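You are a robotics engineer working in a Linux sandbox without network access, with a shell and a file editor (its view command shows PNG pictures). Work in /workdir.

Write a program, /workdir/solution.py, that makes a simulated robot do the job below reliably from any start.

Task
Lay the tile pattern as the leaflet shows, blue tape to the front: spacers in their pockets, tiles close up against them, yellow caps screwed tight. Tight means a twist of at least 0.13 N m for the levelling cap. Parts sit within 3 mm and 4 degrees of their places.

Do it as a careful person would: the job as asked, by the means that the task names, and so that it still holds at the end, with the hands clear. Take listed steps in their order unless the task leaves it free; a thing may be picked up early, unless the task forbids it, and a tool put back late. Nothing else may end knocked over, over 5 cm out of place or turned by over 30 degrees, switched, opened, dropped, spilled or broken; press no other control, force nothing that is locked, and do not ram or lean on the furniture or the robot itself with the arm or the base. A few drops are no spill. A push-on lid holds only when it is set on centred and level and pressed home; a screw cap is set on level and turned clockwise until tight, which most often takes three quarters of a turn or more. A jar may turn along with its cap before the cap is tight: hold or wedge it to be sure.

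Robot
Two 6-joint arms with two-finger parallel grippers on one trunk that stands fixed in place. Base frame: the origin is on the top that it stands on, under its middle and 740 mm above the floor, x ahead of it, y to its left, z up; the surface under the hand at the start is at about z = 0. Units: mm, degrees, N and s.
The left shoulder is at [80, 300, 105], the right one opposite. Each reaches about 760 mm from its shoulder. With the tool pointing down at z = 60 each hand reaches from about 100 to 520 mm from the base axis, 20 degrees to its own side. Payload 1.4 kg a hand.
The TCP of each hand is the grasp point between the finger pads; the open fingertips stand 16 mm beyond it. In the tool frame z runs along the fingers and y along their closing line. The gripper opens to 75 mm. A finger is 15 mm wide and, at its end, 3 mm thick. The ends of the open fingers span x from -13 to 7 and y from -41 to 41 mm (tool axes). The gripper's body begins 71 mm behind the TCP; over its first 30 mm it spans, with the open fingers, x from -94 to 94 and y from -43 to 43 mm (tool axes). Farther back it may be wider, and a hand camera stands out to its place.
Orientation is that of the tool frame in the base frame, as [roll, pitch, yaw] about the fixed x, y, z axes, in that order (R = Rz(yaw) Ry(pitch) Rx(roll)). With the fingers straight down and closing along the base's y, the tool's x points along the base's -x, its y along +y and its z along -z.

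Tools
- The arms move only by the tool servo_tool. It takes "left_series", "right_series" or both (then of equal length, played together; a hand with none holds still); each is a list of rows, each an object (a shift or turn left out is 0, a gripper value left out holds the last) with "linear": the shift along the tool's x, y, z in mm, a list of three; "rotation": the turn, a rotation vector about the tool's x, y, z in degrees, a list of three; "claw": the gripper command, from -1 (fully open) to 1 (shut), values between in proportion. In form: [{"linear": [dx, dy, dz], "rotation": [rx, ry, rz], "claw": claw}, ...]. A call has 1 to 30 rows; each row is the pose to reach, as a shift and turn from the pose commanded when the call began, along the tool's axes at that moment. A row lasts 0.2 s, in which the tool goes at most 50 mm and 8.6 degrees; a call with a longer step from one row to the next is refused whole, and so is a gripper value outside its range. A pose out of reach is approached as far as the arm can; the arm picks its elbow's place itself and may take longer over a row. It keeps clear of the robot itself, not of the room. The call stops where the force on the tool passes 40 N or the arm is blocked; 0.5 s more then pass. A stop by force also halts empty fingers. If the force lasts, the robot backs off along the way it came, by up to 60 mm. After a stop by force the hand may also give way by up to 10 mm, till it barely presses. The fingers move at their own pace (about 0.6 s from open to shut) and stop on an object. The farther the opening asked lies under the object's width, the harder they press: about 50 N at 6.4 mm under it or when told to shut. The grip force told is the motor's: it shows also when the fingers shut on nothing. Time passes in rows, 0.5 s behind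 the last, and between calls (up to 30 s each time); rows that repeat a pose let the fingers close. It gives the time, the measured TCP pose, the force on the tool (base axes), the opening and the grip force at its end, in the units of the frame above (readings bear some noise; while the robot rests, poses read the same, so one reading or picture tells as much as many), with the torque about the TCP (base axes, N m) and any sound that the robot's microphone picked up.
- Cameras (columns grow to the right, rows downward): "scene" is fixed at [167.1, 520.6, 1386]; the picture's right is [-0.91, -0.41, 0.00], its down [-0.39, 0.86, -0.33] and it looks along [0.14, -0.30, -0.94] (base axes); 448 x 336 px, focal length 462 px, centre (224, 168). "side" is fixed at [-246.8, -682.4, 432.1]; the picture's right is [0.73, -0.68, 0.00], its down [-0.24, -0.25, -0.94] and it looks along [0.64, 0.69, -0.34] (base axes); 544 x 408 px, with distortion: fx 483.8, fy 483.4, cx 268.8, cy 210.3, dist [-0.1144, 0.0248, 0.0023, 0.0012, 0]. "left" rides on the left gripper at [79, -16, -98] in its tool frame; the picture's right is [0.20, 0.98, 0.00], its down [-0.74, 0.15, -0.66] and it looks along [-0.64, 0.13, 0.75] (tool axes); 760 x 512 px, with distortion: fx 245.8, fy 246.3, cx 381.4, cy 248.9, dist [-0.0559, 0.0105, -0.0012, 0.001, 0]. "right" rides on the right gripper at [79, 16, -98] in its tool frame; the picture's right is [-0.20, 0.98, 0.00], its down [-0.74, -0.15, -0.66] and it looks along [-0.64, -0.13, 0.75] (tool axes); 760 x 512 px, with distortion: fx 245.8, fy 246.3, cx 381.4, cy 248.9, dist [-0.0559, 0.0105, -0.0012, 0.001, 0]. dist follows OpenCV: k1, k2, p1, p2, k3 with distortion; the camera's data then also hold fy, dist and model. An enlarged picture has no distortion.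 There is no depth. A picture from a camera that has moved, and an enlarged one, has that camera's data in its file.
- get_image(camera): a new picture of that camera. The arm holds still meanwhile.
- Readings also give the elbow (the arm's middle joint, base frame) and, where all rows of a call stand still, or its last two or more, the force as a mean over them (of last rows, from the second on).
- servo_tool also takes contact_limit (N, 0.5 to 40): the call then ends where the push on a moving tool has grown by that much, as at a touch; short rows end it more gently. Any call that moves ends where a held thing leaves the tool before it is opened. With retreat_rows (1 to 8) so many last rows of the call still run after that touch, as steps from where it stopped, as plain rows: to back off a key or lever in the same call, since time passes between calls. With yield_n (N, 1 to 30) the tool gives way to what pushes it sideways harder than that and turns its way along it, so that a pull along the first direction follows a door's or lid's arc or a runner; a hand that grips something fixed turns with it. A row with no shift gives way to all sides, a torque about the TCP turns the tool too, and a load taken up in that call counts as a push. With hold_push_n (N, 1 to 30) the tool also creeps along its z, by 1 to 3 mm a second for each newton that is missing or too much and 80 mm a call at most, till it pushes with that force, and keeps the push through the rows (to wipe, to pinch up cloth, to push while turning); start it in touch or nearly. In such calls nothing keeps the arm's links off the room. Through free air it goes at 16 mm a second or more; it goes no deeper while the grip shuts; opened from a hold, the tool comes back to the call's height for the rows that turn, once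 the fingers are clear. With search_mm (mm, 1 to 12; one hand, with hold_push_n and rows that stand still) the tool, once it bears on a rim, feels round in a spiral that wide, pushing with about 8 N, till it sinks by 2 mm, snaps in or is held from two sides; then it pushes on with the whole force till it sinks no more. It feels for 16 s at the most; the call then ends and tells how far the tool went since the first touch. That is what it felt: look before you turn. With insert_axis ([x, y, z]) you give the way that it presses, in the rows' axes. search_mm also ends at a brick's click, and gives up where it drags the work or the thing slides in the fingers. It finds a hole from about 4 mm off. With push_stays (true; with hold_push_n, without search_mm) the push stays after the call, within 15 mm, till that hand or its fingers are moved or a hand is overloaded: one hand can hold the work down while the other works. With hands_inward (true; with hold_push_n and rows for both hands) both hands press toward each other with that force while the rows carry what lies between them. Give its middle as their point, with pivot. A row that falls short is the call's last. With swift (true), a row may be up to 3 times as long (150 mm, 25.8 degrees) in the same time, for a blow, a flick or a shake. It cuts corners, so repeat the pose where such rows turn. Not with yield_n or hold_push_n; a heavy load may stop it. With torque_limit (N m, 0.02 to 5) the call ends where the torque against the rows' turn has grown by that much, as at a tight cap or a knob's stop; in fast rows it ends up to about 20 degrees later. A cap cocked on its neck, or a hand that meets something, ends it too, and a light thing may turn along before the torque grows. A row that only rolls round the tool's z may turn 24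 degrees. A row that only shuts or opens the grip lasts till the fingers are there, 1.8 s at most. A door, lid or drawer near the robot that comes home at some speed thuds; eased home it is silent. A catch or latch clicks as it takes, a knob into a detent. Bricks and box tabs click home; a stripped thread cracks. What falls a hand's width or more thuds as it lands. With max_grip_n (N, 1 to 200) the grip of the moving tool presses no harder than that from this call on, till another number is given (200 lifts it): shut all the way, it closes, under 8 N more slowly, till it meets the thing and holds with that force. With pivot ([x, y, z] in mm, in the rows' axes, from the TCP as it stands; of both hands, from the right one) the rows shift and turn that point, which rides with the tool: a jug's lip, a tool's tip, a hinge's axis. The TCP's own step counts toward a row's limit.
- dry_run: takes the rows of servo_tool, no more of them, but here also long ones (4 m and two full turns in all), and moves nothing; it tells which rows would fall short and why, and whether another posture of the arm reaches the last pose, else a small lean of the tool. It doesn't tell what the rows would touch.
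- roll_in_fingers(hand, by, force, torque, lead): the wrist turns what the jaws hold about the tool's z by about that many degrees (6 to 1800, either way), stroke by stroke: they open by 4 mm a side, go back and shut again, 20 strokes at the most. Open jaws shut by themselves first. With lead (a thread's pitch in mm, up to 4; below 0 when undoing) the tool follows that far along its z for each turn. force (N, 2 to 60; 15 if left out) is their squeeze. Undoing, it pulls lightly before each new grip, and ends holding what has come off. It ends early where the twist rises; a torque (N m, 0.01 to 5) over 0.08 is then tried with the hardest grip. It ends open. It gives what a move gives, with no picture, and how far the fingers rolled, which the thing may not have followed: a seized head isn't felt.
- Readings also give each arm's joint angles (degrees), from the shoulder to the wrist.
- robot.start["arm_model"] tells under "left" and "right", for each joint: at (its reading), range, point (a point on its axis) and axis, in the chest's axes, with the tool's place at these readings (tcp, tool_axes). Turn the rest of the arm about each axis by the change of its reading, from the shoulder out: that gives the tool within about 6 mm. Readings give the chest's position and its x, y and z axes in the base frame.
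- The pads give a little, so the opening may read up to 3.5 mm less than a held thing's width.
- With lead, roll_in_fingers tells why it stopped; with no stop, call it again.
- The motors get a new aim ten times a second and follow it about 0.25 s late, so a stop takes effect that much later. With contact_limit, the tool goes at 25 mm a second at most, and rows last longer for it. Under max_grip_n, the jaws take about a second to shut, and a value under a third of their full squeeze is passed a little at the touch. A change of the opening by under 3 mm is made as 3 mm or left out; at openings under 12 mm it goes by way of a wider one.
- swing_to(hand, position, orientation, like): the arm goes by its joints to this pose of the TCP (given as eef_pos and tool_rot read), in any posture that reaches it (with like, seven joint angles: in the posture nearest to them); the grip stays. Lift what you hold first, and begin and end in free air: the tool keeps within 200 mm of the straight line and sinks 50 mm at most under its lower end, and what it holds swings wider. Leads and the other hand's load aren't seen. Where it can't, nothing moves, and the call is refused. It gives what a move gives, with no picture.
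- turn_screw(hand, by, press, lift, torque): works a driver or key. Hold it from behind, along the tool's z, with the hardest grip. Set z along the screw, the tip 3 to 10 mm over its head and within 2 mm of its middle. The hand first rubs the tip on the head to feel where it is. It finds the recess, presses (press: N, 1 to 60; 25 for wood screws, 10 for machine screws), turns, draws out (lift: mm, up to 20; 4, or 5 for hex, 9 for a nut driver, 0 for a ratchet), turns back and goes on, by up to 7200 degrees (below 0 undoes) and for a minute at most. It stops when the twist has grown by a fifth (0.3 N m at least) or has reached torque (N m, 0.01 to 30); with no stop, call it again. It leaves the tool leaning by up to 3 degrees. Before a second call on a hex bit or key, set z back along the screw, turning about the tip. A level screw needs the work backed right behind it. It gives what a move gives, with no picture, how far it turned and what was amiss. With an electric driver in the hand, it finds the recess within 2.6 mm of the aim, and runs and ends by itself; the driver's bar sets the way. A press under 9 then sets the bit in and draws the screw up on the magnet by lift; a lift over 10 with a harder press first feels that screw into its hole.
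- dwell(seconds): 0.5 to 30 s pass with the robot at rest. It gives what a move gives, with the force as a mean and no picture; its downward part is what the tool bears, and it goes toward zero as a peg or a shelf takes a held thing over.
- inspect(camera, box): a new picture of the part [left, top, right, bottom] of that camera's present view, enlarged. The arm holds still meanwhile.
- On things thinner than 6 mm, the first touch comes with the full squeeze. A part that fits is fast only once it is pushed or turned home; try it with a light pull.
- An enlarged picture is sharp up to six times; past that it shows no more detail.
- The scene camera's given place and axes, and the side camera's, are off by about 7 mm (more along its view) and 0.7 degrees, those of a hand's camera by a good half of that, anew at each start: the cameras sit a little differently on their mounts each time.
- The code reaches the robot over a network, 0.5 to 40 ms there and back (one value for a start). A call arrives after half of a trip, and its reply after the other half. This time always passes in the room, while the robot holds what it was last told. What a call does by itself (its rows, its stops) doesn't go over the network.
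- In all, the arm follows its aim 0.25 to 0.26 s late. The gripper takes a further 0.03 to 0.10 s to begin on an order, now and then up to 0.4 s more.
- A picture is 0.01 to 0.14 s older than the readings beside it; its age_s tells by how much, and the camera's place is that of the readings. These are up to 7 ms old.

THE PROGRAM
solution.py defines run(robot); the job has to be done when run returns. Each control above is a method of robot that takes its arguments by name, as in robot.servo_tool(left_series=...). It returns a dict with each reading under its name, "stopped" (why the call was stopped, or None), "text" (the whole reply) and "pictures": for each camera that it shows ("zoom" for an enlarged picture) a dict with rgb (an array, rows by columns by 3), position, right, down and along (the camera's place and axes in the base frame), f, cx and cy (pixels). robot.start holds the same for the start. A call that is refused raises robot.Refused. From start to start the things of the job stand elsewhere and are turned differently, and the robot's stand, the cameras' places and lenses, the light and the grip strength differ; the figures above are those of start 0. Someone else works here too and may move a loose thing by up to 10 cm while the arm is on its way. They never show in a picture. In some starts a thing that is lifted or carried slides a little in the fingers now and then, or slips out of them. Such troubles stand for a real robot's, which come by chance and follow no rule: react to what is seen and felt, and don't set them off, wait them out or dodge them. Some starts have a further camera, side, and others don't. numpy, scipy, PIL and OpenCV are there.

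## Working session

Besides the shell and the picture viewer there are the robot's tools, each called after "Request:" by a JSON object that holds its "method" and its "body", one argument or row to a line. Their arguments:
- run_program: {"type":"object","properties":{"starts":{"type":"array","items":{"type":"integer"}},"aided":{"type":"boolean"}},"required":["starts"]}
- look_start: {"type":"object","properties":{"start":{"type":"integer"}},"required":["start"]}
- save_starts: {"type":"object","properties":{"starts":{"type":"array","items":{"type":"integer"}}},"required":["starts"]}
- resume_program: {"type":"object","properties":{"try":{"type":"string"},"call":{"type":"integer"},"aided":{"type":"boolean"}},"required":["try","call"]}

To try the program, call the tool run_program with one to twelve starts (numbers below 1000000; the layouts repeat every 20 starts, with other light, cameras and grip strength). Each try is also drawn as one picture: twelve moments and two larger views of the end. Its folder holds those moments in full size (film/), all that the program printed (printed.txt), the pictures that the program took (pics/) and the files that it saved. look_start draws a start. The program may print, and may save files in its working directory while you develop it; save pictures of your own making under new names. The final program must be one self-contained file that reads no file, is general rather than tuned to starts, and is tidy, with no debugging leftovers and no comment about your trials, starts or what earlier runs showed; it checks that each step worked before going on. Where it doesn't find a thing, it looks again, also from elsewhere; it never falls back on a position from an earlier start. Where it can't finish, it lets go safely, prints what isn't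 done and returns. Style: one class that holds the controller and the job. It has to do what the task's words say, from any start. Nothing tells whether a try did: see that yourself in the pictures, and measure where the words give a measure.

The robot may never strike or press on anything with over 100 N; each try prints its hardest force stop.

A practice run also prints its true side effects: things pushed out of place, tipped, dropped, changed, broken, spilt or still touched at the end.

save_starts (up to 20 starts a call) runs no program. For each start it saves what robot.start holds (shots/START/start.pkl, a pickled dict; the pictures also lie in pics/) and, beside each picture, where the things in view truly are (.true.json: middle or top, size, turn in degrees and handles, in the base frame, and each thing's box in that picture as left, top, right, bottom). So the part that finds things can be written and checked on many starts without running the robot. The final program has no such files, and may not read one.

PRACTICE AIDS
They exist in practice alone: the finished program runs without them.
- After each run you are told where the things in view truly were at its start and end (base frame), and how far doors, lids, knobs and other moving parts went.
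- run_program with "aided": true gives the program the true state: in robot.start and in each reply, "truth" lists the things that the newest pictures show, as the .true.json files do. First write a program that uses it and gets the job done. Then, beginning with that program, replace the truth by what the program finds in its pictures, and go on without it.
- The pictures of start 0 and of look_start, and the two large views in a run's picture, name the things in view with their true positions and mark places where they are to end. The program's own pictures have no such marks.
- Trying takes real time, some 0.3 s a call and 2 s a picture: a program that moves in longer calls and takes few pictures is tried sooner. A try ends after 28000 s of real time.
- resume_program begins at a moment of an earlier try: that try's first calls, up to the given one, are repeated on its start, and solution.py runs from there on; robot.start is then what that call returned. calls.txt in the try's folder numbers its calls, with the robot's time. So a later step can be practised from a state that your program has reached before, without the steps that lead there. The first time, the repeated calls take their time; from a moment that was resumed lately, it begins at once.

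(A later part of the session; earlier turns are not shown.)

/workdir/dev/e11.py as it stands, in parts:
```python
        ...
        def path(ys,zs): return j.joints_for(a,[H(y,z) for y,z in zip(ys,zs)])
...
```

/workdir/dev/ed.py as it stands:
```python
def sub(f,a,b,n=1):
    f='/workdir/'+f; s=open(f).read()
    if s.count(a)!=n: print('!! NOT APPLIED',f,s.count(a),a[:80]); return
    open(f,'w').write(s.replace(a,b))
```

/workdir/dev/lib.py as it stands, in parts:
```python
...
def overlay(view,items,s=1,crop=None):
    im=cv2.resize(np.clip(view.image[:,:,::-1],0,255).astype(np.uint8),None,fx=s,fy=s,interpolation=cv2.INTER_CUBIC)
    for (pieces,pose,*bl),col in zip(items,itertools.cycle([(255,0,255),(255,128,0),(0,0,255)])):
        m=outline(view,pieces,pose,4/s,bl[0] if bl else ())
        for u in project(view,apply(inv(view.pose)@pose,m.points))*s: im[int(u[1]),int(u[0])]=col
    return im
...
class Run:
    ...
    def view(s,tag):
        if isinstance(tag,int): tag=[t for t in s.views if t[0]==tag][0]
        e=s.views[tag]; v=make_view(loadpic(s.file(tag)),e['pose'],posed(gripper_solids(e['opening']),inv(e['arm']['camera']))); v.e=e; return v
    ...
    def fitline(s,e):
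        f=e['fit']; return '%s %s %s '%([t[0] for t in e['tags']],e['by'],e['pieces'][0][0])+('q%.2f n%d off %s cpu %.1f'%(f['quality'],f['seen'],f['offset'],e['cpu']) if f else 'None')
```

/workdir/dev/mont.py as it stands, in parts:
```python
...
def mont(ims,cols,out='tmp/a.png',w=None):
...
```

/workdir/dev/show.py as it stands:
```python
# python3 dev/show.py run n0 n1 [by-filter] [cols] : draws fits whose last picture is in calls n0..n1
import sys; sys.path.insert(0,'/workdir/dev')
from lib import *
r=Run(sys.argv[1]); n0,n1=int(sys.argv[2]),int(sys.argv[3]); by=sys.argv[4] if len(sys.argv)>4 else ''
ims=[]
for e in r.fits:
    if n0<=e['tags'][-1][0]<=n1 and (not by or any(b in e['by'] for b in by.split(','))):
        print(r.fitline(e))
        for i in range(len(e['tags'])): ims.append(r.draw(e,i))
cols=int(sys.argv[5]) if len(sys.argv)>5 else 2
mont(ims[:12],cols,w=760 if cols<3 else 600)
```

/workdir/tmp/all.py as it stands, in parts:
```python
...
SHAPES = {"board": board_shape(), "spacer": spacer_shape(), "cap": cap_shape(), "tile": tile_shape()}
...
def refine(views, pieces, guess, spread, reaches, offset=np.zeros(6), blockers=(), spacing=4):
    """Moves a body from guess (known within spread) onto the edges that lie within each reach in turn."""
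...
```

Request:
{"method": "run_program", "body": {
  "starts": [100,101,103,109,111]
}}

```text
start 100: the program ran to its end; ended at 1389 s after 723 calls; force stops 0; side effects: none; picture: runs/019_start100/film.png
truly, at the start (base frame, mm): backer board middle [370.0, 40.0, 23.0], turned -90.0 degrees; glazed tile middle [370.0, 425.0, 23.0], turned -90.0 degrees; glazed tile middle [265.0, 295.0, 23.0], turned -90.0 degrees; glazed tile middle [370.0, -215.0, 23.0], turned -90.0 degrees; glazed tile middle [475.0, 295.0, 23.0], turned -90.0 degrees; glazed tile middle [475.0, -215.0, 23.0], turned -90.0 degrees; glazed tile middle [265.0, 425.0, 23.0], turned -90.0 degrees; glazed tile middle [265.0, -215.0, 23.0], turned -90.0 degrees; glazed tile middle [370.0, 295.0, 23.0], turned -90.0 degrees; glazed tile middle [475.0, 425.0, 23.0], turned -90.0 degrees; levelling spacer middle [250.0, -310.0, 32.0], turned -90.0 degrees; levelling spacer middle [330.0, -310.0, 32.0], turned -90.0 degrees; levelling spacer middle [410.0, -310.0, 32.0], turned -90.0 degrees; levelling spacer middle [490.0, -310.0, 32.0], turned -90.0 degrees; levelling cap middle [250.0, -372.0, 24.0], turned -90.0 degrees; levelling cap middle [328.0, -390.0, 24.0], turned -78.0 degrees
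truly, at the end (base frame, mm): backer board middle [370.0, 40.0, 23.0], turned -90.0 degrees; glazed tile middle [370.0, -64.0, 29.0], turned 91.0 degrees; glazed tile middle [425.0, 144.0, 29.0], turned 90.0 degrees; glazed tile middle [316.0, -64.0, 29.0], turned -90.0 degrees; glazed tile middle [371.0, 144.0, 29.0], turned 90.0 degrees; glazed tile middle [424.0, -65.0, 29.0], turned 90.0 degrees; glazed tile middle [316.0, 144.0, 29.0], turned 90.0 degrees; glazed tile middle [316.0, 40.0, 29.0], turned -90.0 degrees; glazed tile middle [424.0, 40.0, 29.0], turned 90.0 degrees; glazed tile middle [370.0, 40.0, 29.0], turned 91.0 degrees; levelling spacer middle [343.0, -12.0, 41.0], turned 178.0 degrees; levelling spacer middle [397.0, -12.0, 41.0], turned 180.0 degrees; levelling spacer middle [343.0, 92.0, 41.0], turned 179.0 degrees; levelling spacer middle [397.0, 92.0, 41.0], turned -92.0 degrees; levelling cap middle [397.0, -12.0, 46.0], turned -169.0 degrees; levelling cap middle [397.0, 92.0, 46.0], turned -101.0 degrees
[64 133s] SETBACK the spacer is not where it was
   STOP 335 stopped in row 5 (right hand): the held thing left the tool; the commanded pose is now the measured one
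[335 620s] SETBACK stopped in row 5 (right hand): the held thing left the tool; the commanded pose is now the
   STOP 368 stopped in row 7 (right hand): the held thing left the tool; the commanded pose is now the measured one
[368 680s] SETBACK stopped in row 7 (right hand): the held thing left the tool; the commanded pose is now the
[377 700s] SETBACK a pose is out of reach
All parts are home and the caps are tight.
[723 1389s] end

start 101: the program ran to its end; ended at 1245 s after 658 calls; force stops 0; side effects: none; picture: runs/019_start101/film.png
truly, at the start (base frame, mm): backer board middle [344.0, -53.0, 23.0], turned 85.0 degrees; glazed tile middle [370.0, 325.0, 23.0], turned -90.0 degrees; glazed tile middle [265.0, 195.0, 23.0], turned -90.0 degrees; glazed tile middle [370.0, -315.0, 23.0], turned -90.0 degrees; glazed tile middle [475.0, 195.0, 23.0], turned -90.0 degrees; glazed tile middle [475.0, -315.0, 23.0], turned -90.0 degrees; glazed tile middle [265.0, 325.0, 23.0], turned -90.0 degrees; glazed tile middle [265.0, -315.0, 23.0], turned -90.0 degrees; glazed tile middle [370.0, 195.0, 23.0], turned -90.0 degrees; glazed tile middle [475.0, 325.0, 23.0], turned -90.0 degrees; levelling spacer middle [236.0, -401.0, 32.0], turned -32.0 degrees; levelling spacer middle [330.0, -410.0, 32.0], turned -90.0 degrees; levelling spacer middle [392.0, -397.0, 32.0], turned -136.0 degrees; levelling spacer middle [490.0, -410.0, 32.0], turned -90.0 degrees; levelling cap middle [250.0, -472.0, 24.0], turned -90.0 degrees; levelling cap middle [330.0, -472.0, 24.0], turned -90.0 degrees
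truly, at the end (base frame, mm): backer board middle [344.0, -53.0, 23.0], turned 85.0 degrees; glazed tile middle [290.0, -49.0, 29.0], turned -95.0 degrees; glazed tile middle [399.0, -58.0, 29.0], turned -94.0 degrees; glazed tile middle [299.0, 55.0, 29.0], turned -95.0 degrees; glazed tile middle [281.0, -152.0, 29.0], turned -95.0 degrees; glazed tile middle [344.0, -53.0, 29.0], turned -94.0 degrees; glazed tile middle [390.0, -162.0, 29.0], turned -94.0 degrees; glazed tile middle [336.0, -157.0, 29.0], turned -95.0 degrees; glazed tile middle [352.0, 50.0, 29.0], turned -93.0 degrees; glazed tile middle [407.0, 46.0, 29.0], turned -94.0 degrees; levelling spacer middle [321.0, 1.0, 41.0], turned 84.0 degrees; levelling spacer middle [376.0, -4.0, 41.0], turned -6.0 degrees; levelling spacer middle [367.0, -108.0, 41.0], turned -95.0 degrees; levelling spacer middle [313.0, -103.0, 41.0], turned -5.0 degrees; levelling cap middle [321.0, 1.0, 46.0], turned 3.0 degrees; levelling cap middle [376.0, -4.0, 46.0], turned 0.0 degrees
All parts are home and the caps are tight.
[658 1245s] end

start 103: the program ran to its end; ended at 1617 s after 819 calls; force stops 0; side effects: none; picture: runs/019_start103/film.png
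truly, at the start (base frame, mm): backer board middle [357.0, 119.0, 23.0], turned -89.0 degrees; glazed tile middle [352.0, 504.0, 23.0], turned -89.0 degrees; glazed tile middle [249.0, 373.0, 23.0], turned -89.0 degrees; glazed tile middle [359.0, -136.0, 23.0], turned -89.0 degrees; glazed tile middle [459.0, 375.0, 23.0], turned -89.0 degrees; glazed tile middle [464.0, -135.0, 23.0], turned -89.0 degrees; glazed tile middle [247.0, 503.0, 23.0], turned -89.0 degrees; glazed tile middle [254.0, -137.0, 23.0], turned -89.0 degrees; glazed tile middle [354.0, 374.0, 23.0], turned -89.0 degrees; glazed tile middle [457.0, 505.0, 23.0], turned -89.0 degrees; levelling spacer middle [240.0, -232.0, 32.0], turned -89.0 degrees; levelling spacer middle [330.0, -243.0, 32.0], turned 172.0 degrees; levelling spacer middle [400.0, -230.0, 32.0], turned -89.0 degrees; levelling spacer middle [493.0, -235.0, 32.0], turned -23.0 degrees; levelling cap middle [229.0, -306.0, 24.0], turned 138.0 degrees; levelling cap middle [321.0, -293.0, 24.0], turned -89.0 degrees
truly, at the end (base frame, mm): backer board middle [357.0, 119.0, 23.0], turned -89.0 degrees; glazed tile middle [358.0, 15.0, 29.0], turned 92.0 degrees; glazed tile middle [410.0, 224.0, 29.0], turned 91.0 degrees; glazed tile middle [304.0, 14.0, 29.0], turned -89.0 degrees; glazed tile middle [356.0, 224.0, 29.0], turned 91.0 degrees; glazed tile middle [412.0, 15.0, 29.0], turned -89.0 degrees; glazed tile middle [411.0, 120.0, 29.0], turned 91.0 degrees; glazed tile middle [302.0, 119.0, 29.0], turned -89.0 degrees; glazed tile middle [302.0, 223.0, 29.0], turned 90.0 degrees; glazed tile middle [357.0, 120.0, 29.0], turned 91.0 degrees; levelling spacer middle [383.0, 171.0, 41.0], turned 179.0 degrees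; levelling spacer middle [329.0, 171.0, 41.0], turned 90.0 degrees; levelling spacer middle [330.0, 67.0, 41.0], turned -1.0 degrees; levelling spacer middle [384.0, 68.0, 41.0], turned -91.0 degrees; levelling cap middle [384.0, 68.0, 46.0], turned 73.0 degrees; levelling cap middle [330.0, 67.0, 46.0], turned -174.0 degrees
All parts are home and the caps are tight.
[819 1617s] end

start 109: the program ran to its end; ended at 1413 s after 731 calls; force stops 0; side effects: none; picture: runs/019_start109/film.png
truly, at the start (base frame, mm): backer board middle [320.0, -60.0, 23.0], turned -90.0 degrees; glazed tile middle [320.0, 325.0, 23.0], turned -90.0 degrees; glazed tile middle [215.0, 195.0, 23.0], turned -90.0 degrees; glazed tile middle [320.0, -315.0, 23.0], turned -90.0 degrees; glazed tile middle [425.0, 195.0, 23.0], turned -90.0 degrees; glazed tile middle [425.0, -315.0, 23.0], turned -90.0 degrees; glazed tile middle [215.0, 325.0, 23.0], turned -90.0 degrees; glazed tile middle [215.0, -315.0, 23.0], turned -90.0 degrees; glazed tile middle [320.0, 195.0, 23.0], turned -90.0 degrees; glazed tile middle [425.0, 325.0, 23.0], turned -90.0 degrees; levelling spacer middle [200.0, -410.0, 32.0], turned -90.0 degrees; levelling spacer middle [280.0, -410.0, 32.0], turned -90.0 degrees; levelling spacer middle [360.0, -410.0, 32.0], turned -90.0 degrees; levelling spacer middle [440.0, -410.0, 32.0], turned -90.0 degrees; levelling cap middle [200.0, -472.0, 24.0], turned -90.0 degrees; levelling cap middle [261.0, -468.0, 24.0], turned 85.0 degrees
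truly, at the end (base frame, mm): backer board middle [320.0, -60.0, 23.0], turned -90.0 degrees; glazed tile middle [321.0, -164.0, 29.0], turned 91.0 degrees; glazed tile middle [375.0, 44.0, 29.0], turned -90.0 degrees; glazed tile middle [265.0, -164.0, 29.0], turned 90.0 degrees; glazed tile middle [320.0, 44.0, 29.0], turned 90.0 degrees; glazed tile middle [374.0, -165.0, 29.0], turned 90.0 degrees; glazed tile middle [266.0, 44.0, 29.0], turned 90.0 degrees; glazed tile middle [266.0, -60.0, 29.0], turned 90.0 degrees; glazed tile middle [375.0, -60.0, 29.0], turned 90.0 degrees; glazed tile middle [320.0, -60.0, 29.0], turned 90.0 degrees; levelling spacer middle [347.0, -112.0, 41.0], turned 178.0 degrees; levelling spacer middle [293.0, -112.0, 41.0], turned 179.0 degrees; levelling spacer middle [293.0, -8.0, 41.0], turned 180.0 degrees; levelling spacer middle [347.0, -8.0, 41.0], turned 178.0 degrees; levelling cap middle [347.0, -112.0, 46.0], turned -174.0 degrees; levelling cap middle [293.0, -112.0, 46.0], turned 0.0 degrees
All parts are home and the caps are tight.
[731 1413s] end

start 111: the program ran to its end; ended at 1217 s after 626 calls; force stops 0; side effects: none; picture: runs/019_start111/film.png
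truly, at the start (base frame, mm): backer board middle [296.0, 46.0, 23.0], turned -6.0 degrees; glazed tile middle [320.0, 475.0, 23.0], turned -90.0 degrees; glazed tile middle [215.0, 345.0, 23.0], turned -90.0 degrees; glazed tile middle [320.0, -165.0, 23.0], turned -90.0 degrees; glazed tile middle [425.0, 345.0, 23.0], turned -90.0 degrees; glazed tile middle [425.0, -165.0, 23.0], turned -90.0 degrees; glazed tile middle [215.0, 475.0, 23.0], turned -90.0 degrees; glazed tile middle [215.0, -165.0, 23.0], turned -90.0 degrees; glazed tile middle [320.0, 345.0, 23.0], turned -90.0 degrees; glazed tile middle [425.0, 475.0, 23.0], turned -90.0 degrees; levelling spacer middle [200.0, -260.0, 32.0], turned -90.0 degrees; levelling spacer middle [287.0, -268.0, 32.0], turned 8.0 degrees; levelling spacer middle [377.0, -256.0, 32.0], turned -177.0 degrees; levelling spacer middle [440.0, -260.0, 32.0], turned -90.0 degrees; levelling cap middle [200.0, -322.0, 24.0], turned -90.0 degrees; levelling cap middle [280.0, -322.0, 24.0], turned -90.0 degrees
truly, at the end (base frame, mm): backer board middle [296.0, 46.0, 23.0], turned -6.0 degrees; glazed tile middle [400.0, 36.0, 29.0], turned 175.0 degrees; glazed tile middle [290.0, -8.0, 29.0], turned 175.0 degrees; glazed tile middle [394.0, -19.0, 29.0], turned 174.0 degrees; glazed tile middle [198.0, 110.0, 29.0], turned 175.0 degrees; glazed tile middle [296.0, 46.0, 29.0], turned 174.0 degrees; glazed tile middle [187.0, 1.0, 29.0], turned 174.0 degrees; glazed tile middle [192.0, 56.0, 29.0], turned 174.0 degrees; glazed tile middle [302.0, 100.0, 29.0], turned 174.0 degrees; glazed tile middle [406.0, 89.0, 29.0], turned 174.0 degrees; levelling spacer middle [345.0, 13.0, 41.0], turned -96.0 degrees;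 levelling spacer middle [247.0, 78.0, 41.0], turned -7.0 degrees; levelling spacer middle [351.0, 68.0, 41.0], turned 173.0 degrees; levelling spacer middle [242.0, 24.0, 41.0], turned -96.0 degrees; levelling cap middle [351.0, 68.0, 46.0], turned 27.0 degrees; levelling cap middle [345.0, 13.0, 46.0], turned -84.0 degrees
[64 135s] SETBACK the spacer is not where it was
All parts are home and the caps are tight.
[626 1217s] end
```

View /workdir/runs/019_start100/film.png

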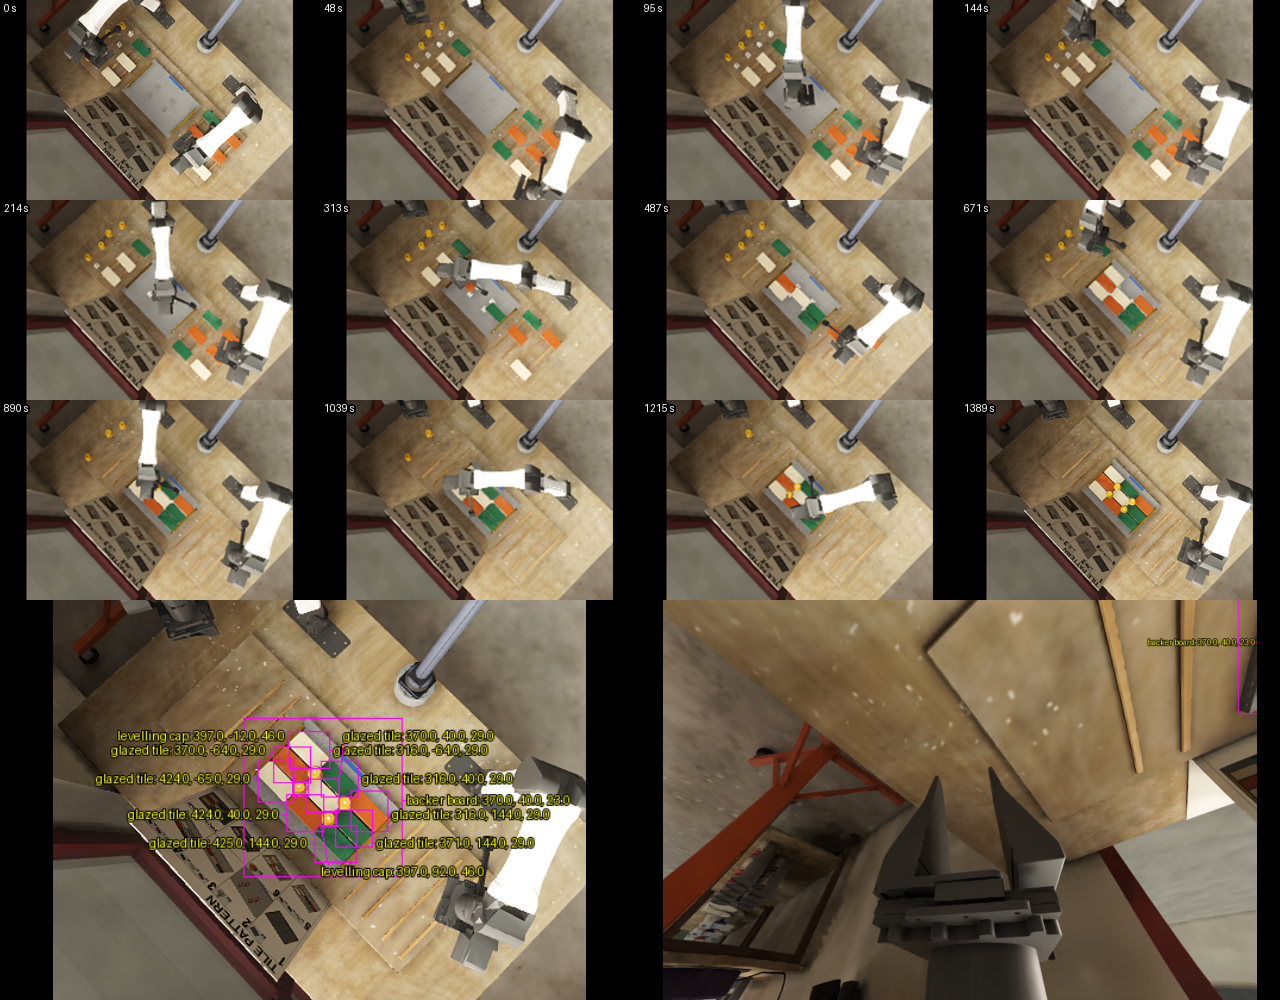

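```bash
cd /workdir && cp -r src tmp/src_019
grep -h "tighten\|stroke " runs/019_*/notes.txt | cut -c1-220
```

```text
[420 781s]   stroke right sweep 195 lean 4 cost -81
[479 910s]   tighten at 52.1 -27.2 0.1 drag 0.00 turned 6 0.02 0.02 0.06 0.11 0.18 0.20
[497 939s]   stroke left sweep 180 lean 8 cost -54
[559 1065s]   tighten at 52.6 27.0 0.8 drag 0.01 turned 15 0.00 -0.01 0.09 0.13 0.18 0.16 0.11 0.10 0.04 0.18 0.19 0.20
[583 1106s]   stroke left sweep 195 lean 0 cost -76
[638 1220s]   tighten at -51.4 -26.4 0.8 drag 0.01 turned 8 -0.03 0.00 -0.01 0.04 0.07 0.14 0.19 0.25
[657 1252s]   stroke left sweep 195 lean 4 cost -74
[716 1379s]   tighten at -51.7 27.1 0.0 drag 0.01 turned 7 -0.02 0.04 0.04 0.05 0.06 0.18 0.24
[369 671s]   stroke right sweep 195 lean 0 cost -84
[422 782s]   tighten at -52.5 -26.5 0.7 drag 0.01 turned 6 0.04 0.02 0.09 0.10 0.17 0.24
[443 814s]   stroke right sweep 195 lean 0 cost -84
[496 925s]   tighten at -52.7 26.5 0.1 drag 0.00 turned 7 0.01 0.02 0.05 0.04 0.13 0.13 0.24
[518 962s]   stroke right sweep 195 lean 4 cost -75
[570 1080s]   tighten at 51.1 -27.4 -0.3 drag 0.01 turned 6 -0.01 0.00 0.02 0.07 0.14 0.30
[588 1107s]   stroke right sweep 195 lean 4 cost -82
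[651 1234s]   tighten at 52.2 27.1 -0.1 drag 0.01 turned 19 -0.04 0.02 0.01 0.04 0.12 0.10 0.15 0.14 0.11 0.07 0.05 0.11 0.18 0.19 0.22
[543 1053s]   stroke left sweep 195 lean 0 cost -84
[595 1164s]   tighten at -52.4 -26.8 0.2 drag 0.02 turned 6 -0.02 0.08 0.02 0.10 0.17 0.25
[615 1194s]   stroke left sweep 195 lean 0 cost -84
[669 1307s]   tighten at -52.2 26.3 0.8 drag 0.01 turned 7 0.01 0.04 0.03 0.06 0.15 0.19 0.24
[690 1345s]   stroke left sweep 195 lean 0 cost -76
[743 1461s]   tighten at 53.4 -27.8 -1.4 drag 0.01 turned 7 -0.02 0.02 0.02 0.02 0.11 0.15 0.30
[763 1496s]   stroke left sweep 195 lean 4 cost -74
[812 1605s]   tighten at 52.4 27.0 -0.2 drag 0.01 turned 4 0.01 0.07 0.10 0.22
[432 815s]   stroke right sweep 195 lean 0 cost -84
[487 931s]   tighten at -51.5 -27.2 -0.2 drag 0.01 turned 13 0.00 0.04 0.00 0.04 0.04 0.04 0.13 0.14 0.19 0.22
[510 967s]   stroke right sweep 195 lean 4 cost -82
[575 1106s]   tighten at -51.4 27.3 0.5 drag 0.02 turned 17 0.03 0.01 0.03 0.04 0.05 0.09 0.08 0.09 0.05 0.01 0.15 0.23
[595 1137s]   stroke right sweep 195 lean 0 cost -84
[654 1262s]   tighten at 52.6 -27.5 -0.1 drag 0.01 turned 11 -0.03 -0.01 0.01 0.00 0.00 0.02 0.13 0.17 0.22
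[673 1290s]   stroke right sweep 195 lean 0 cost -84
[724 1401s]   tighten at 51.7 26.7 0.1 drag 0.02 turned 4 -0.03 0.05 0.08 0.20
[336 612s]   stroke right sweep 195 lean 0 cost -84
[386 724s]   tighten at -51.6 -27.2 0.3 drag 0.02 turned 5 0.01 0.02 0.05 0.09 0.20
[404 753s]   stroke right sweep 195 lean 4 cost -82
[462 878s]   tighten at -50.5 26.4 -1.0 drag 0.03 turned 8 0.00 0.02 0.00 0.00 0.11 0.17 0.19 0.27
[481 909s]   stroke right sweep 195 lean 4 cost -82
[536 1034s]   tighten at 53.1 -27.5 -0.0 drag 0.03 turned 6 0.05 0.03 0.02 0.06 0.18 0.22
[555 1069s]   stroke left sweep 195 lean 0 cost -74
[619 1207s]   tighten at 51.2 26.4 -0.5 drag 0.01 turned 8 -0.01 0.04 0.04 0.02 0.09 0.13 0.18 0.21
```

```bash
cd /workdir && cat > dev/snd.py <<'P'
import sys,glob,pickle,collections,re
for d in sorted(glob.glob('/workdir/runs/'+sys.argv[1])):
    L=pickle.load(open(d+'/log.pkl','rb'))['log']; C=collections.defaultdict(list)
    for e in L:
        if e['kind']=='call':
            for l in e['r']['text'].split('\n'):
                if l and not l.startswith(('left_','right_','chest','t:')) and 'torque grew' not in l: C[re.sub(r'[-\d.]+','#',l)[:110]].append(e['n'])
    print(d[-12:]); [print('   ',len(v),v[:6],k) for k,v in C.items()]
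P
python3 dev/snd.py '019_*'; awk -F'[][ ]' '$2>=326 && $2<=400' runs/019_start100/notes.txt | cut -c1-170
```

```text
019_start100
    298 [1, 4, 6, 8, 11, 13] left joints allow a turn about the tool's z of: [#, #]
    221 [2, 34, 36, 38, 41, 43] right joints allow a turn about the tool's z of: [#, #]
    2 [335, 368] stopped in row # (right hand): the held thing left the tool; the commanded pose is now the measured one
019_start101
    106 [1, 4, 6, 8, 11, 13] left joints allow a turn about the tool's z of: [#, #]
    358 [2, 34, 36, 38, 41, 43] right joints allow a turn about the tool's z of: [#, #]
019_start103
    373 [1, 4, 6, 8, 11, 13] left joints allow a turn about the tool's z of: [#, #]
    181 [2, 34, 36, 38, 41, 43] right joints allow a turn about the tool's z of: [#, #]
019_start109
    127 [1, 4, 6, 8, 11, 13] left joints allow a turn about the tool's z of: [#, #]
    378 [2, 34, 36, 38, 41, 43] right joints allow a turn about the tool's z of: [#, #]
019_start111
    163 [1, 4, 6, 8, 11, 13] left joints allow a turn about the tool's z of: [#, #]
    281 [2, 34, 36, 38, 41, 43] right joints allow a turn about the tool's z of: [#, #]
[329 603s]   check q 0.56 0.74 -104.2 -54.2 0.3 0.2 0.2 -0.0
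[329 603s]   done -0.2 -0.2 0.0 -0.0 0.0
[329 603s] bring cream 373.2 -207.0 right cost 12 lean 0 to 104.0 -59.0 0.0 
[333 617s]   aim x1 -0.6 -0.5 1.0 0.2 -0.0 -0.1
[334 618s]   took; seen off -0.3 -0.8 -0.4 0.8 0.6 -0.2 width 49.1
[335 620s] SETBACK stopped in row 5 (right hand): the held thing left the tool; the commanded pose is now the measured one
[337 625s] survey right 375.0 -209.4 0 17 missing []
[337 625s] bring cream 374.9 -207.2 right cost 14 lean 0 to 104.0 -59.0 0.0 
[340 634s]   aim x1 0.4 -0.7 -0.4 0.0 -0.2 -0.2
[341 636s]   took; seen off -0.2 -0.8 -0.3 -0.3 0.7 -0.4 width 49.1
[344 639s]   sight q 0.61 0.74 inhand 0.5 0.1 0.2 -0.3 0.1 0.2 | board -0.2 0.6 0.7 -0.3 -0.3 0.3 | off 1.1 1.1 13.8 -0.4 0.2 -0.0 | F -0.4 -0.4 0.0
[345 643s]   aim x1 0.6 -0.6 0.7 -0.1 0.0 -0.2
[346 644s]   lower (13, -4, 6.4) calls 1 0.2 -0.9 -0.6 0.0 -0.0 0.1 F -0.1 0.7 5.3
[350 647s]   check q 0.60 0.72 104.3 -58.3 -0.2 0.1 0.1 -179.9
[352 652s]   aim x1 0.6 0.1 -1.1 -0.1 -0.2 0.0
[356 655s]   check q 0.61 0.63 104.4 -56.3 0.2 -0.0 0.3 -179.8
[358 660s]   aim x1 -0.2 -0.1 -0.7 0.2 -0.2 -0.2
[362 663s]   check q 0.60 0.67 104.5 -54.3 0.1 -0.1 -0.3 179.8
[362 663s]   done 0.5 -0.3 0.0 -0.2 0.0
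[362 663s] bring green 267.7 -210.3 right cost 14 lean 4 to 0.0 -59.0 0.0 
[366 676s]   aim x1 -0.5 -0.4 -0.3 0.1 0.2 0.0
[367 678s]   took; seen off 2.1 -1.6 0.4 -0.5 0.2 -0.0 width 49.1
[368 680s] SETBACK stopped in row 7 (right hand): the held thing left the tool; the commanded pose is now the measured one
[370 685s] survey right 271.1 -202.3 0 17 missing []
[370 685s] bring green 267.8 -210.1 right cost 18 lean 4 to 0.0 -59.0 0.0 
[373 694s]   aim x1 -0.2 -0.9 -0.2 0.1 0.1 -0.2
[374 696s]   took; seen off -0.3 -2.0 -0.2 -1.1 -0.1 -0.5 width 49.1
[377 700s]   sight q 0.54 0.53 inhand 2.3 -0.1 5.8 -0.9 -10.0 -0.0 | board -0.3 0.7 0.8 0.4 0.5 -0.1 | off 1.8 0.7 23.1 -0.5 -9.4 -0.2 | F 1.3 1.6 -0.6
[377 700s] SETBACK a pose is out of reach
[382 714s] survey left 309.9 48.2 0 17 missing []
[382 714s] bring green 310.5 46.2 left cost 50 lean 0 to 0.0 -59.0 0.0 
[385 721s]   aim x1 0.5 -1.1 0.7 0.1 0.2 0.3
[386 723s]   took; seen off 0.6 1.9 1.3 -0.3 -0.6 -0.0 width 49.1
[389 725s]   sight q 0.58 0.79 inhand 0.5 0.1 0.4 0.0 -0.2 -0.2 | board 0.0 -1.2 0.2 -0.1 -0.3 -0.1 | off 0.2 -0.9 15.0 -0.2 -0.9 0.0 | F 0.9 -0.9 0.0
[391 731s]   aim x2 -0.3 -0.8 0.7 0.1 0.1 0.2
[392 733s]   lower (13, -4, 6.4) calls 1 -0.4 -0.7 -0.1 0.0 -0.0 -0.2 F -0.4 -0.5 4.0
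[396 735s]   check q 0.59 0.76 0.3 -58.5 -0.2 0.1 -0.1 179.8
[399 742s]   aim x2 -0.3 0.0 -1.5 -0.2 -0.2 0.2
```

```bash
cd /workdir && python3 - <<'P'
import sys; sys.path.insert(0,'/workdir/dev')
from lib import *
r=Run('019_start100')
for e in r.log:
    if e['kind']=='call' and e['n'] in (334,335,367,368,374,375,378,379,380):
        R=e['r']; print(e['n'],R['t'],R['right_eef_pos'],R['right_gripper_width'],R['right_grip_force'],len(e['k']['right_series']),[round(x['linear'][2]) for x in e['k']['right_series'][:9]])
P
grep -h "sight q" runs/019_*/notes.txt | awk '{m=0; for(i=8;i<=13;i++){v=$i<0?-$i:$i; if(v>m)m=v}; if(m>2.5) print}' | cut -c1-170; python3 dev/show.py 019_start100 377 386 held,part 2
```

```text
334 618.1 [371.6, -218.8, 34.0] 49.1 49.9 1 [0]
335 619.6 [372.0, -220.2, 101.2] 0.0 34.7 30 [-20, -34, -47, -61, -74, -72, -72, -72, -72]
367 677.8 [265.8, -216.4, 36.3] 49.1 50.3 1 [0]
368 679.8 [268.2, -210.4, 104.9] 0.0 36.0 30 [-20, -33, -47, -60, -73, -71, -72, -72, -73]
374 695.5 [266.5, -219.8, 36.3] 49.1 49.6 1 [0]
375 700.0 [311.8, 35.7, 65.3] 49.1 50.8 20 [-19, -32, -46, -59, -73, -69, -69, -68, -67]
378 703.5 [312.1, 35.2, 65.8] 56.2 0.2 1 [0]
379 704.6 [314.2, 33.6, 96.6] 56.2 0.0 3 [-6, -16, -26]
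380 710.0 [277.9, -413.4, 148.5] 56.2 0.1 24 [-11, -11, -14, -18, -22, -25, -27, -30, -34]
[90 187s]   sight q 0.56 0.48 inhand -0.6 -1.3 -3.8 0.1 0.1 0.6 | board 1.0 1.6 0.1 0.3 0.1 -0.3 | off -3.7 -4.5 8.0 -0.5 0.3 0.7 | F 0.1 -0.6 0.2
[196 386s]   sight q 0.67 0.79 inhand -0.1 -0.1 -3.3 0.1 -2.9 -0.1 | board -0.1 0.9 -0.7 0.5 -0.1 -0.2 | off -0.2 -1.0 14.9 -0.2 -2.5 -0.1 | F -1.2 0.6 -0.6
[226 438s]   sight q 0.63 0.73 inhand -0.2 -0.1 -3.9 0.4 0.9 0.1 | board 1.6 1.7 -1.3 -0.1 -0.3 0.2 | off -1.7 -2.8 13.6 0.2 1.4 -0.0 | F 5.0 4.1 0.4
[377 700s]   sight q 0.54 0.53 inhand 2.3 -0.1 5.8 -0.9 -10.0 -0.0 | board -0.3 0.7 0.8 0.4 0.5 -0.1 | off 1.8 0.7 23.1 -0.5 -9.4 -0.2 | F 1.3 1.6 -0.6
[377] sight_held tile q0.53 n306 off [ 1.34  0.01  5.63 -0.88 -9.94  0.  ] cpu 0.4
[382] parts_in spacer q0.28 n83 off [ 5.16 -6.15  3.05 -0.04 -0.14  1.09] cpu 0.1
[382] parts_in spacer q0.27 n76 off [ 5.73 -0.99  0.35 -0.06 -0.02  1.21] cpu 0.1
[382] parts_in spacer q0.28 n76 off [ 6.73  7.8   1.41 -0.41 -0.33 -5.85] cpu 0.1
[382] parts_in spacer q0.28 n75 off [ -9.19 -13.04   5.68   0.02   0.04   2.96] cpu 0.1
[382] parts_in spacer q0.35 n87 off [ 4.76 -9.65  3.58 -0.05 -0.04  1.16] cpu 0.1
[382] parts_in spacer q0.24 n97 off [-3.92 -4.34  0.07  0.09  0.02  1.23] cpu 0.1
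[382] parts_in spacer q0.35 n54 off [ 2.92 -5.45  4.69  0.61  0.07  1.7 ] cpu 0.1
[382] parts_in spacer q0.19 n132 off [  0.15 -14.18  -4.83   0.12   0.17   1.34] cpu 0.1
[382] parts_in spacer q0.13 n48 off [ 2.13 -1.76  2.27 -0.02  0.04 -4.01] cpu 0.1
[382] parts_in spacer q0.20 n90 off [-7.12 -8.35 -3.12  0.2   0.01  0.81] cpu 0.1
[382] parts_in tile q0.57 n221 off [-2.33  4.29  7.88 -0.32  0.35  0.88] cpu 0.1
[382] parts_in tile q0.57 n90 off [ 6.74  5.05  5.91 -0.21  0.65  0.39] cpu 0.1
[382] parts_in tile q0.62 n155 off [ 2.62  1.77  7.44 -0.59  0.36  1.05] cpu 0.1
[382] parts_in tile q0.54 n186 off [1.71 0.31 5.55 0.34 0.75 0.68] cpu 0.1
[382] parts_in tile q0.50 n139 off [ 0.24 -0.64 -3.52 -0.28 -0.18  0.33] cpu 0.1
[382] parts_in tile q0.73 n189 off [-1.25  2.22  6.31 -1.06 -0.04 -0.01] cpu 0.1
[382] parts_in tile q0.48 n114 off [  5.11  -4.98   1.12  -0.44   0.04 -12.24] cpu 0.1
[382] parts_in tile q0.27 n208 off [-2.56  5.13 -5.98  0.3  -0.17  6.62] cpu 0.1
[382] parts_in tile q0.19 n121 off [ 1.54 -1.32 -1.5   0.23  0.01 -1.91] cpu 0.1
[382] parts_in tile q0.17 n122 off [12.89  7.23  2.53 -0.05  0.41  4.62] cpu 0.1
[384] sight_part tile q0.74 n383 off [ 0.64  1.89  1.3  -0.34 -0.64 -0.03] cpu 0.4
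```

View /workdir/tmp/a.png

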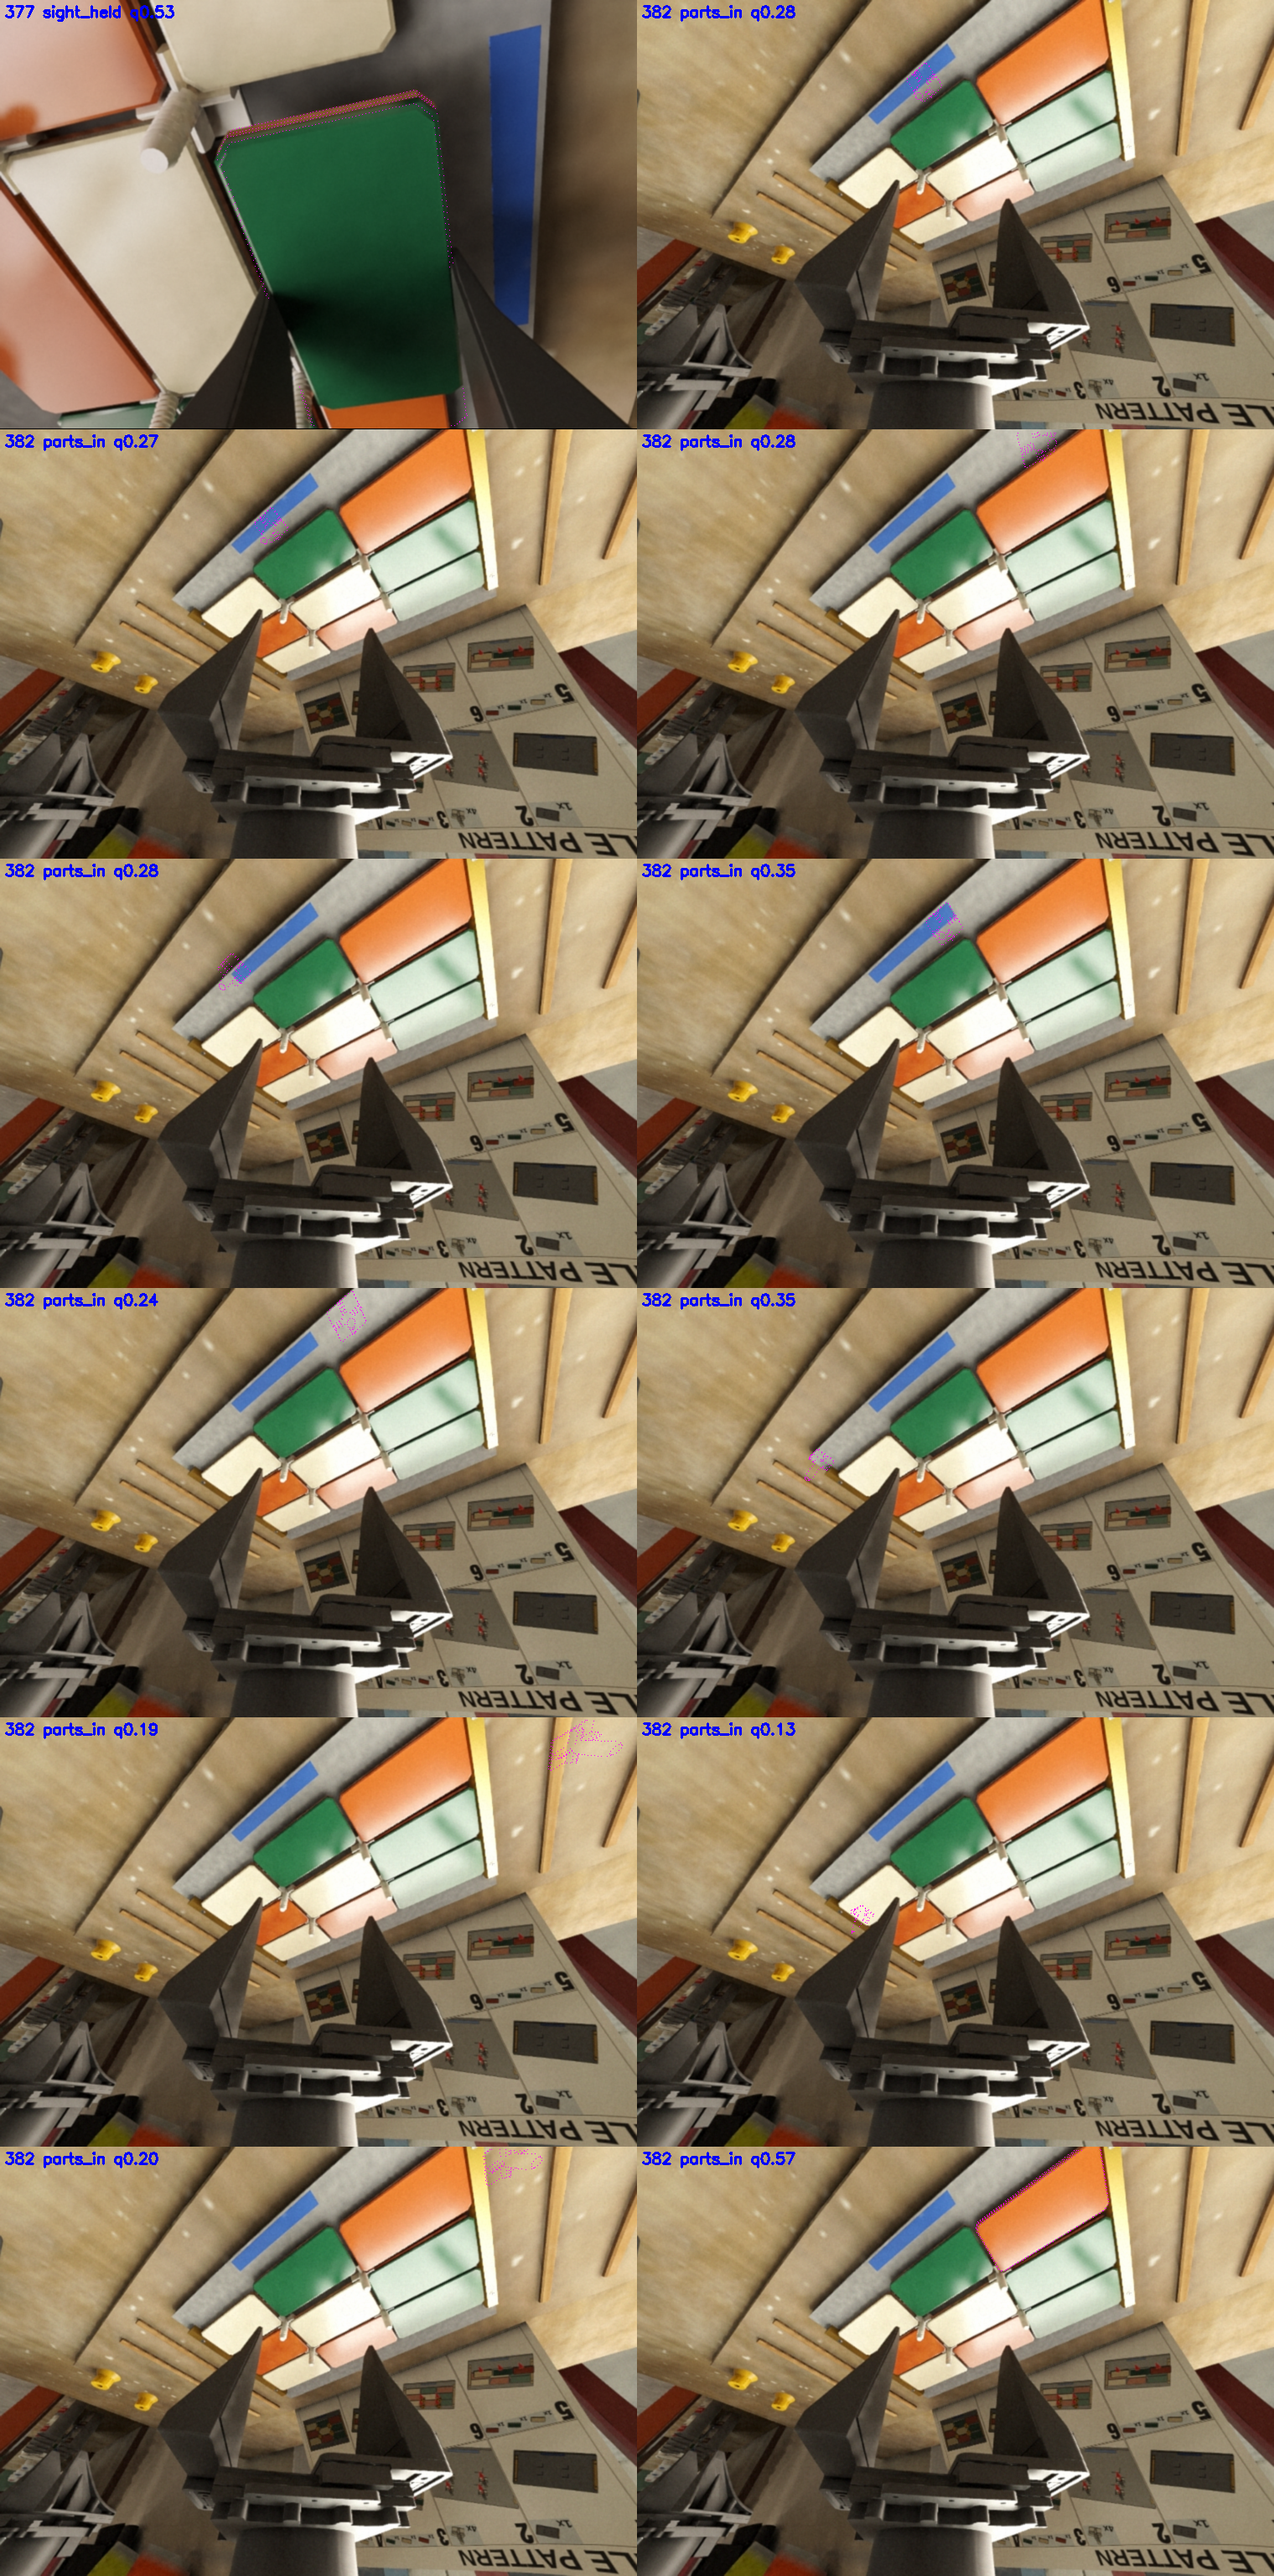

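```bash
cd /workdir && cat > dev/t.py <<'P'
import sys; sys.path.insert(0,'/workdir/dev')
from lib import *
ims=[]
r=Run('019_start100')
for e in r.fits:
    if e['by']=='sight_held' and e['tags'][0][0] in (377,196,226,90):
        v=r.view(e['tags'][0]); P=[(SHAPES[n],T) for n,T in e['pieces']]
        f0=refine([v],P,e['guess'],e['spread'],(2.2,1.3,.8,.5),np.zeros(6),e['blockers'])
        print(r.fitline(e),'| zero q%.2f'%f0.quality,f0.offset)
        ims.append(overlay(v,[(P,e['fit']['pose'],e['blockers']),(P,e['guess'],e['blockers'])]))
mont(ims,2,w=900)
P
python3 dev/t.py; for s in 100 101 103 109 111; do grep -h "sight q" runs/019_start$s/notes.txt | awk '{printf "%s/%s/%s ", $8,$10,$12} END{print ""}'; done
```

```text
[90] sight_held spacer q0.48 n261 off [ 1.34  0.12 -3.57  0.02  0.08  0.49] cpu 0.5 | zero q0.48 [ 1.32  0.12 -3.55  0.02  0.09  0.47]
[196] sight_held tile q0.79 n348 off [-0.38 -0.07 -3.27  0.15 -2.9  -0.12] cpu 0.4 | zero q0.52 [ 0.5  -0.03 -3.58  0.48 -2.42  0.02]
[226] sight_held tile q0.73 n362 off [ 0.07  0.13 -3.87 -0.36 -0.87  0.05] cpu 0.4 | zero q0.41 [ 0.71  0.08 -3.25 -0.24  0.51  0.08]
[377] sight_held tile q0.53 n306 off [ 1.34  0.01  5.63 -0.88 -9.94  0.  ] cpu 0.4 | zero q0.38 [ 1.78 -0.27 -1.68  0.14 -2.04  0.52]
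-0.1/-0.2/0.6 -0.6/-3.8/0.1 0.1/-0.5/0.1 0.3/-0.3/0.2 0.1/-0.1/0.1 1.0/0.2/0.1 0.2/0.6/0.2 -0.1/-3.3/-2.9 -0.2/-3.9/0.9 0.5/-2.0/-0.7 -0.2/0.4/0.2 0.5/0.2/0.1 2.3/5.8/-10.0 0.5/0.4/-0.2 0.1/-0.2/0.2 -0.0/-0.4/0.4 -0.1/1.1/-0.2 -0.0/-0.4/0.2 
-0.1/-0.3/0.2 -0.1/0.2/0.2 -0.6/-0.0/0.5 0.2/0.2/0.1 -0.4/0.0/0.0 -0.1/0.2/-0.0 0.4/0.5/-0.0 0.2/0.2/-0.1 -0.0/1.3/-0.1 -0.3/0.1/-0.0 -0.1/0.1/-0.1 0.2/0.5/0.2 0.3/0.4/-0.2 -0.2/0.2/-0.1 0.7/1.4/-0.3 -0.3/-0.4/0.4 0.5/-0.3/0.0 -0.4/0.2/0.2 
0.5/-0.2/0.0 0.7/0.6/0.0 0.1/0.2/-0.3 -0.1/0.1/-0.5 -0.2/-0.1/0.2 0.5/0.1/0.1 -0.2/-0.4/-0.1 -0.4/0.5/0.1 0.8/-1.5/-0.5 -0.3/-0.0/0.3 0.7/0.4/-0.0 -1.0/-0.3/0.2 -0.2/0.7/0.3 1.0/-0.8/0.1 0.2/-0.1/-0.2 0.4/-0.1/0.1 -0.2/0.1/0.1 0.1/0.7/0.3 0.8/-0.1/0.3 0.3/-0.6/0.4 -0.2/-0.2/0.0 
0.0/0.0/0.4 0.2/-0.4/0.3 -0.4/0.1/0.1 -0.1/-0.2/0.1 -1.1/0.7/0.1 -0.4/0.1/-0.1 -0.8/0.2/0.3 0.4/-0.8/-0.0 -0.1/0.0/-0.1 -0.2/0.3/-0.1 -0.2/0.3/-0.1 -0.6/0.1/0.1 -0.4/0.2/-0.3 0.3/0.1/-0.1 -0.1/0.2/0.1 0.2/0.5/0.2 0.1/0.2/0.2 -0.6/-0.1/0.2 
-0.1/-0.3/0.2 -0.6/-0.3/0.4 -0.2/-0.4/0.3 -0.1/-0.2/0.2 0.3/0.7/0.1 -0.5/0.0/0.0 1.2/-0.5/-0.1 -0.9/0.3/0.2 -0.0/-0.3/0.1 -0.0/0.3/0.0 -0.4/0.3/0.1 0.6/-0.4/0.2 -0.5/0.4/0.3 0.5/-0.1/-0.0 -0.4/0.3/0.3 -0.2/-0.1/0.0 -0.4/-0.1/0.2 
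```

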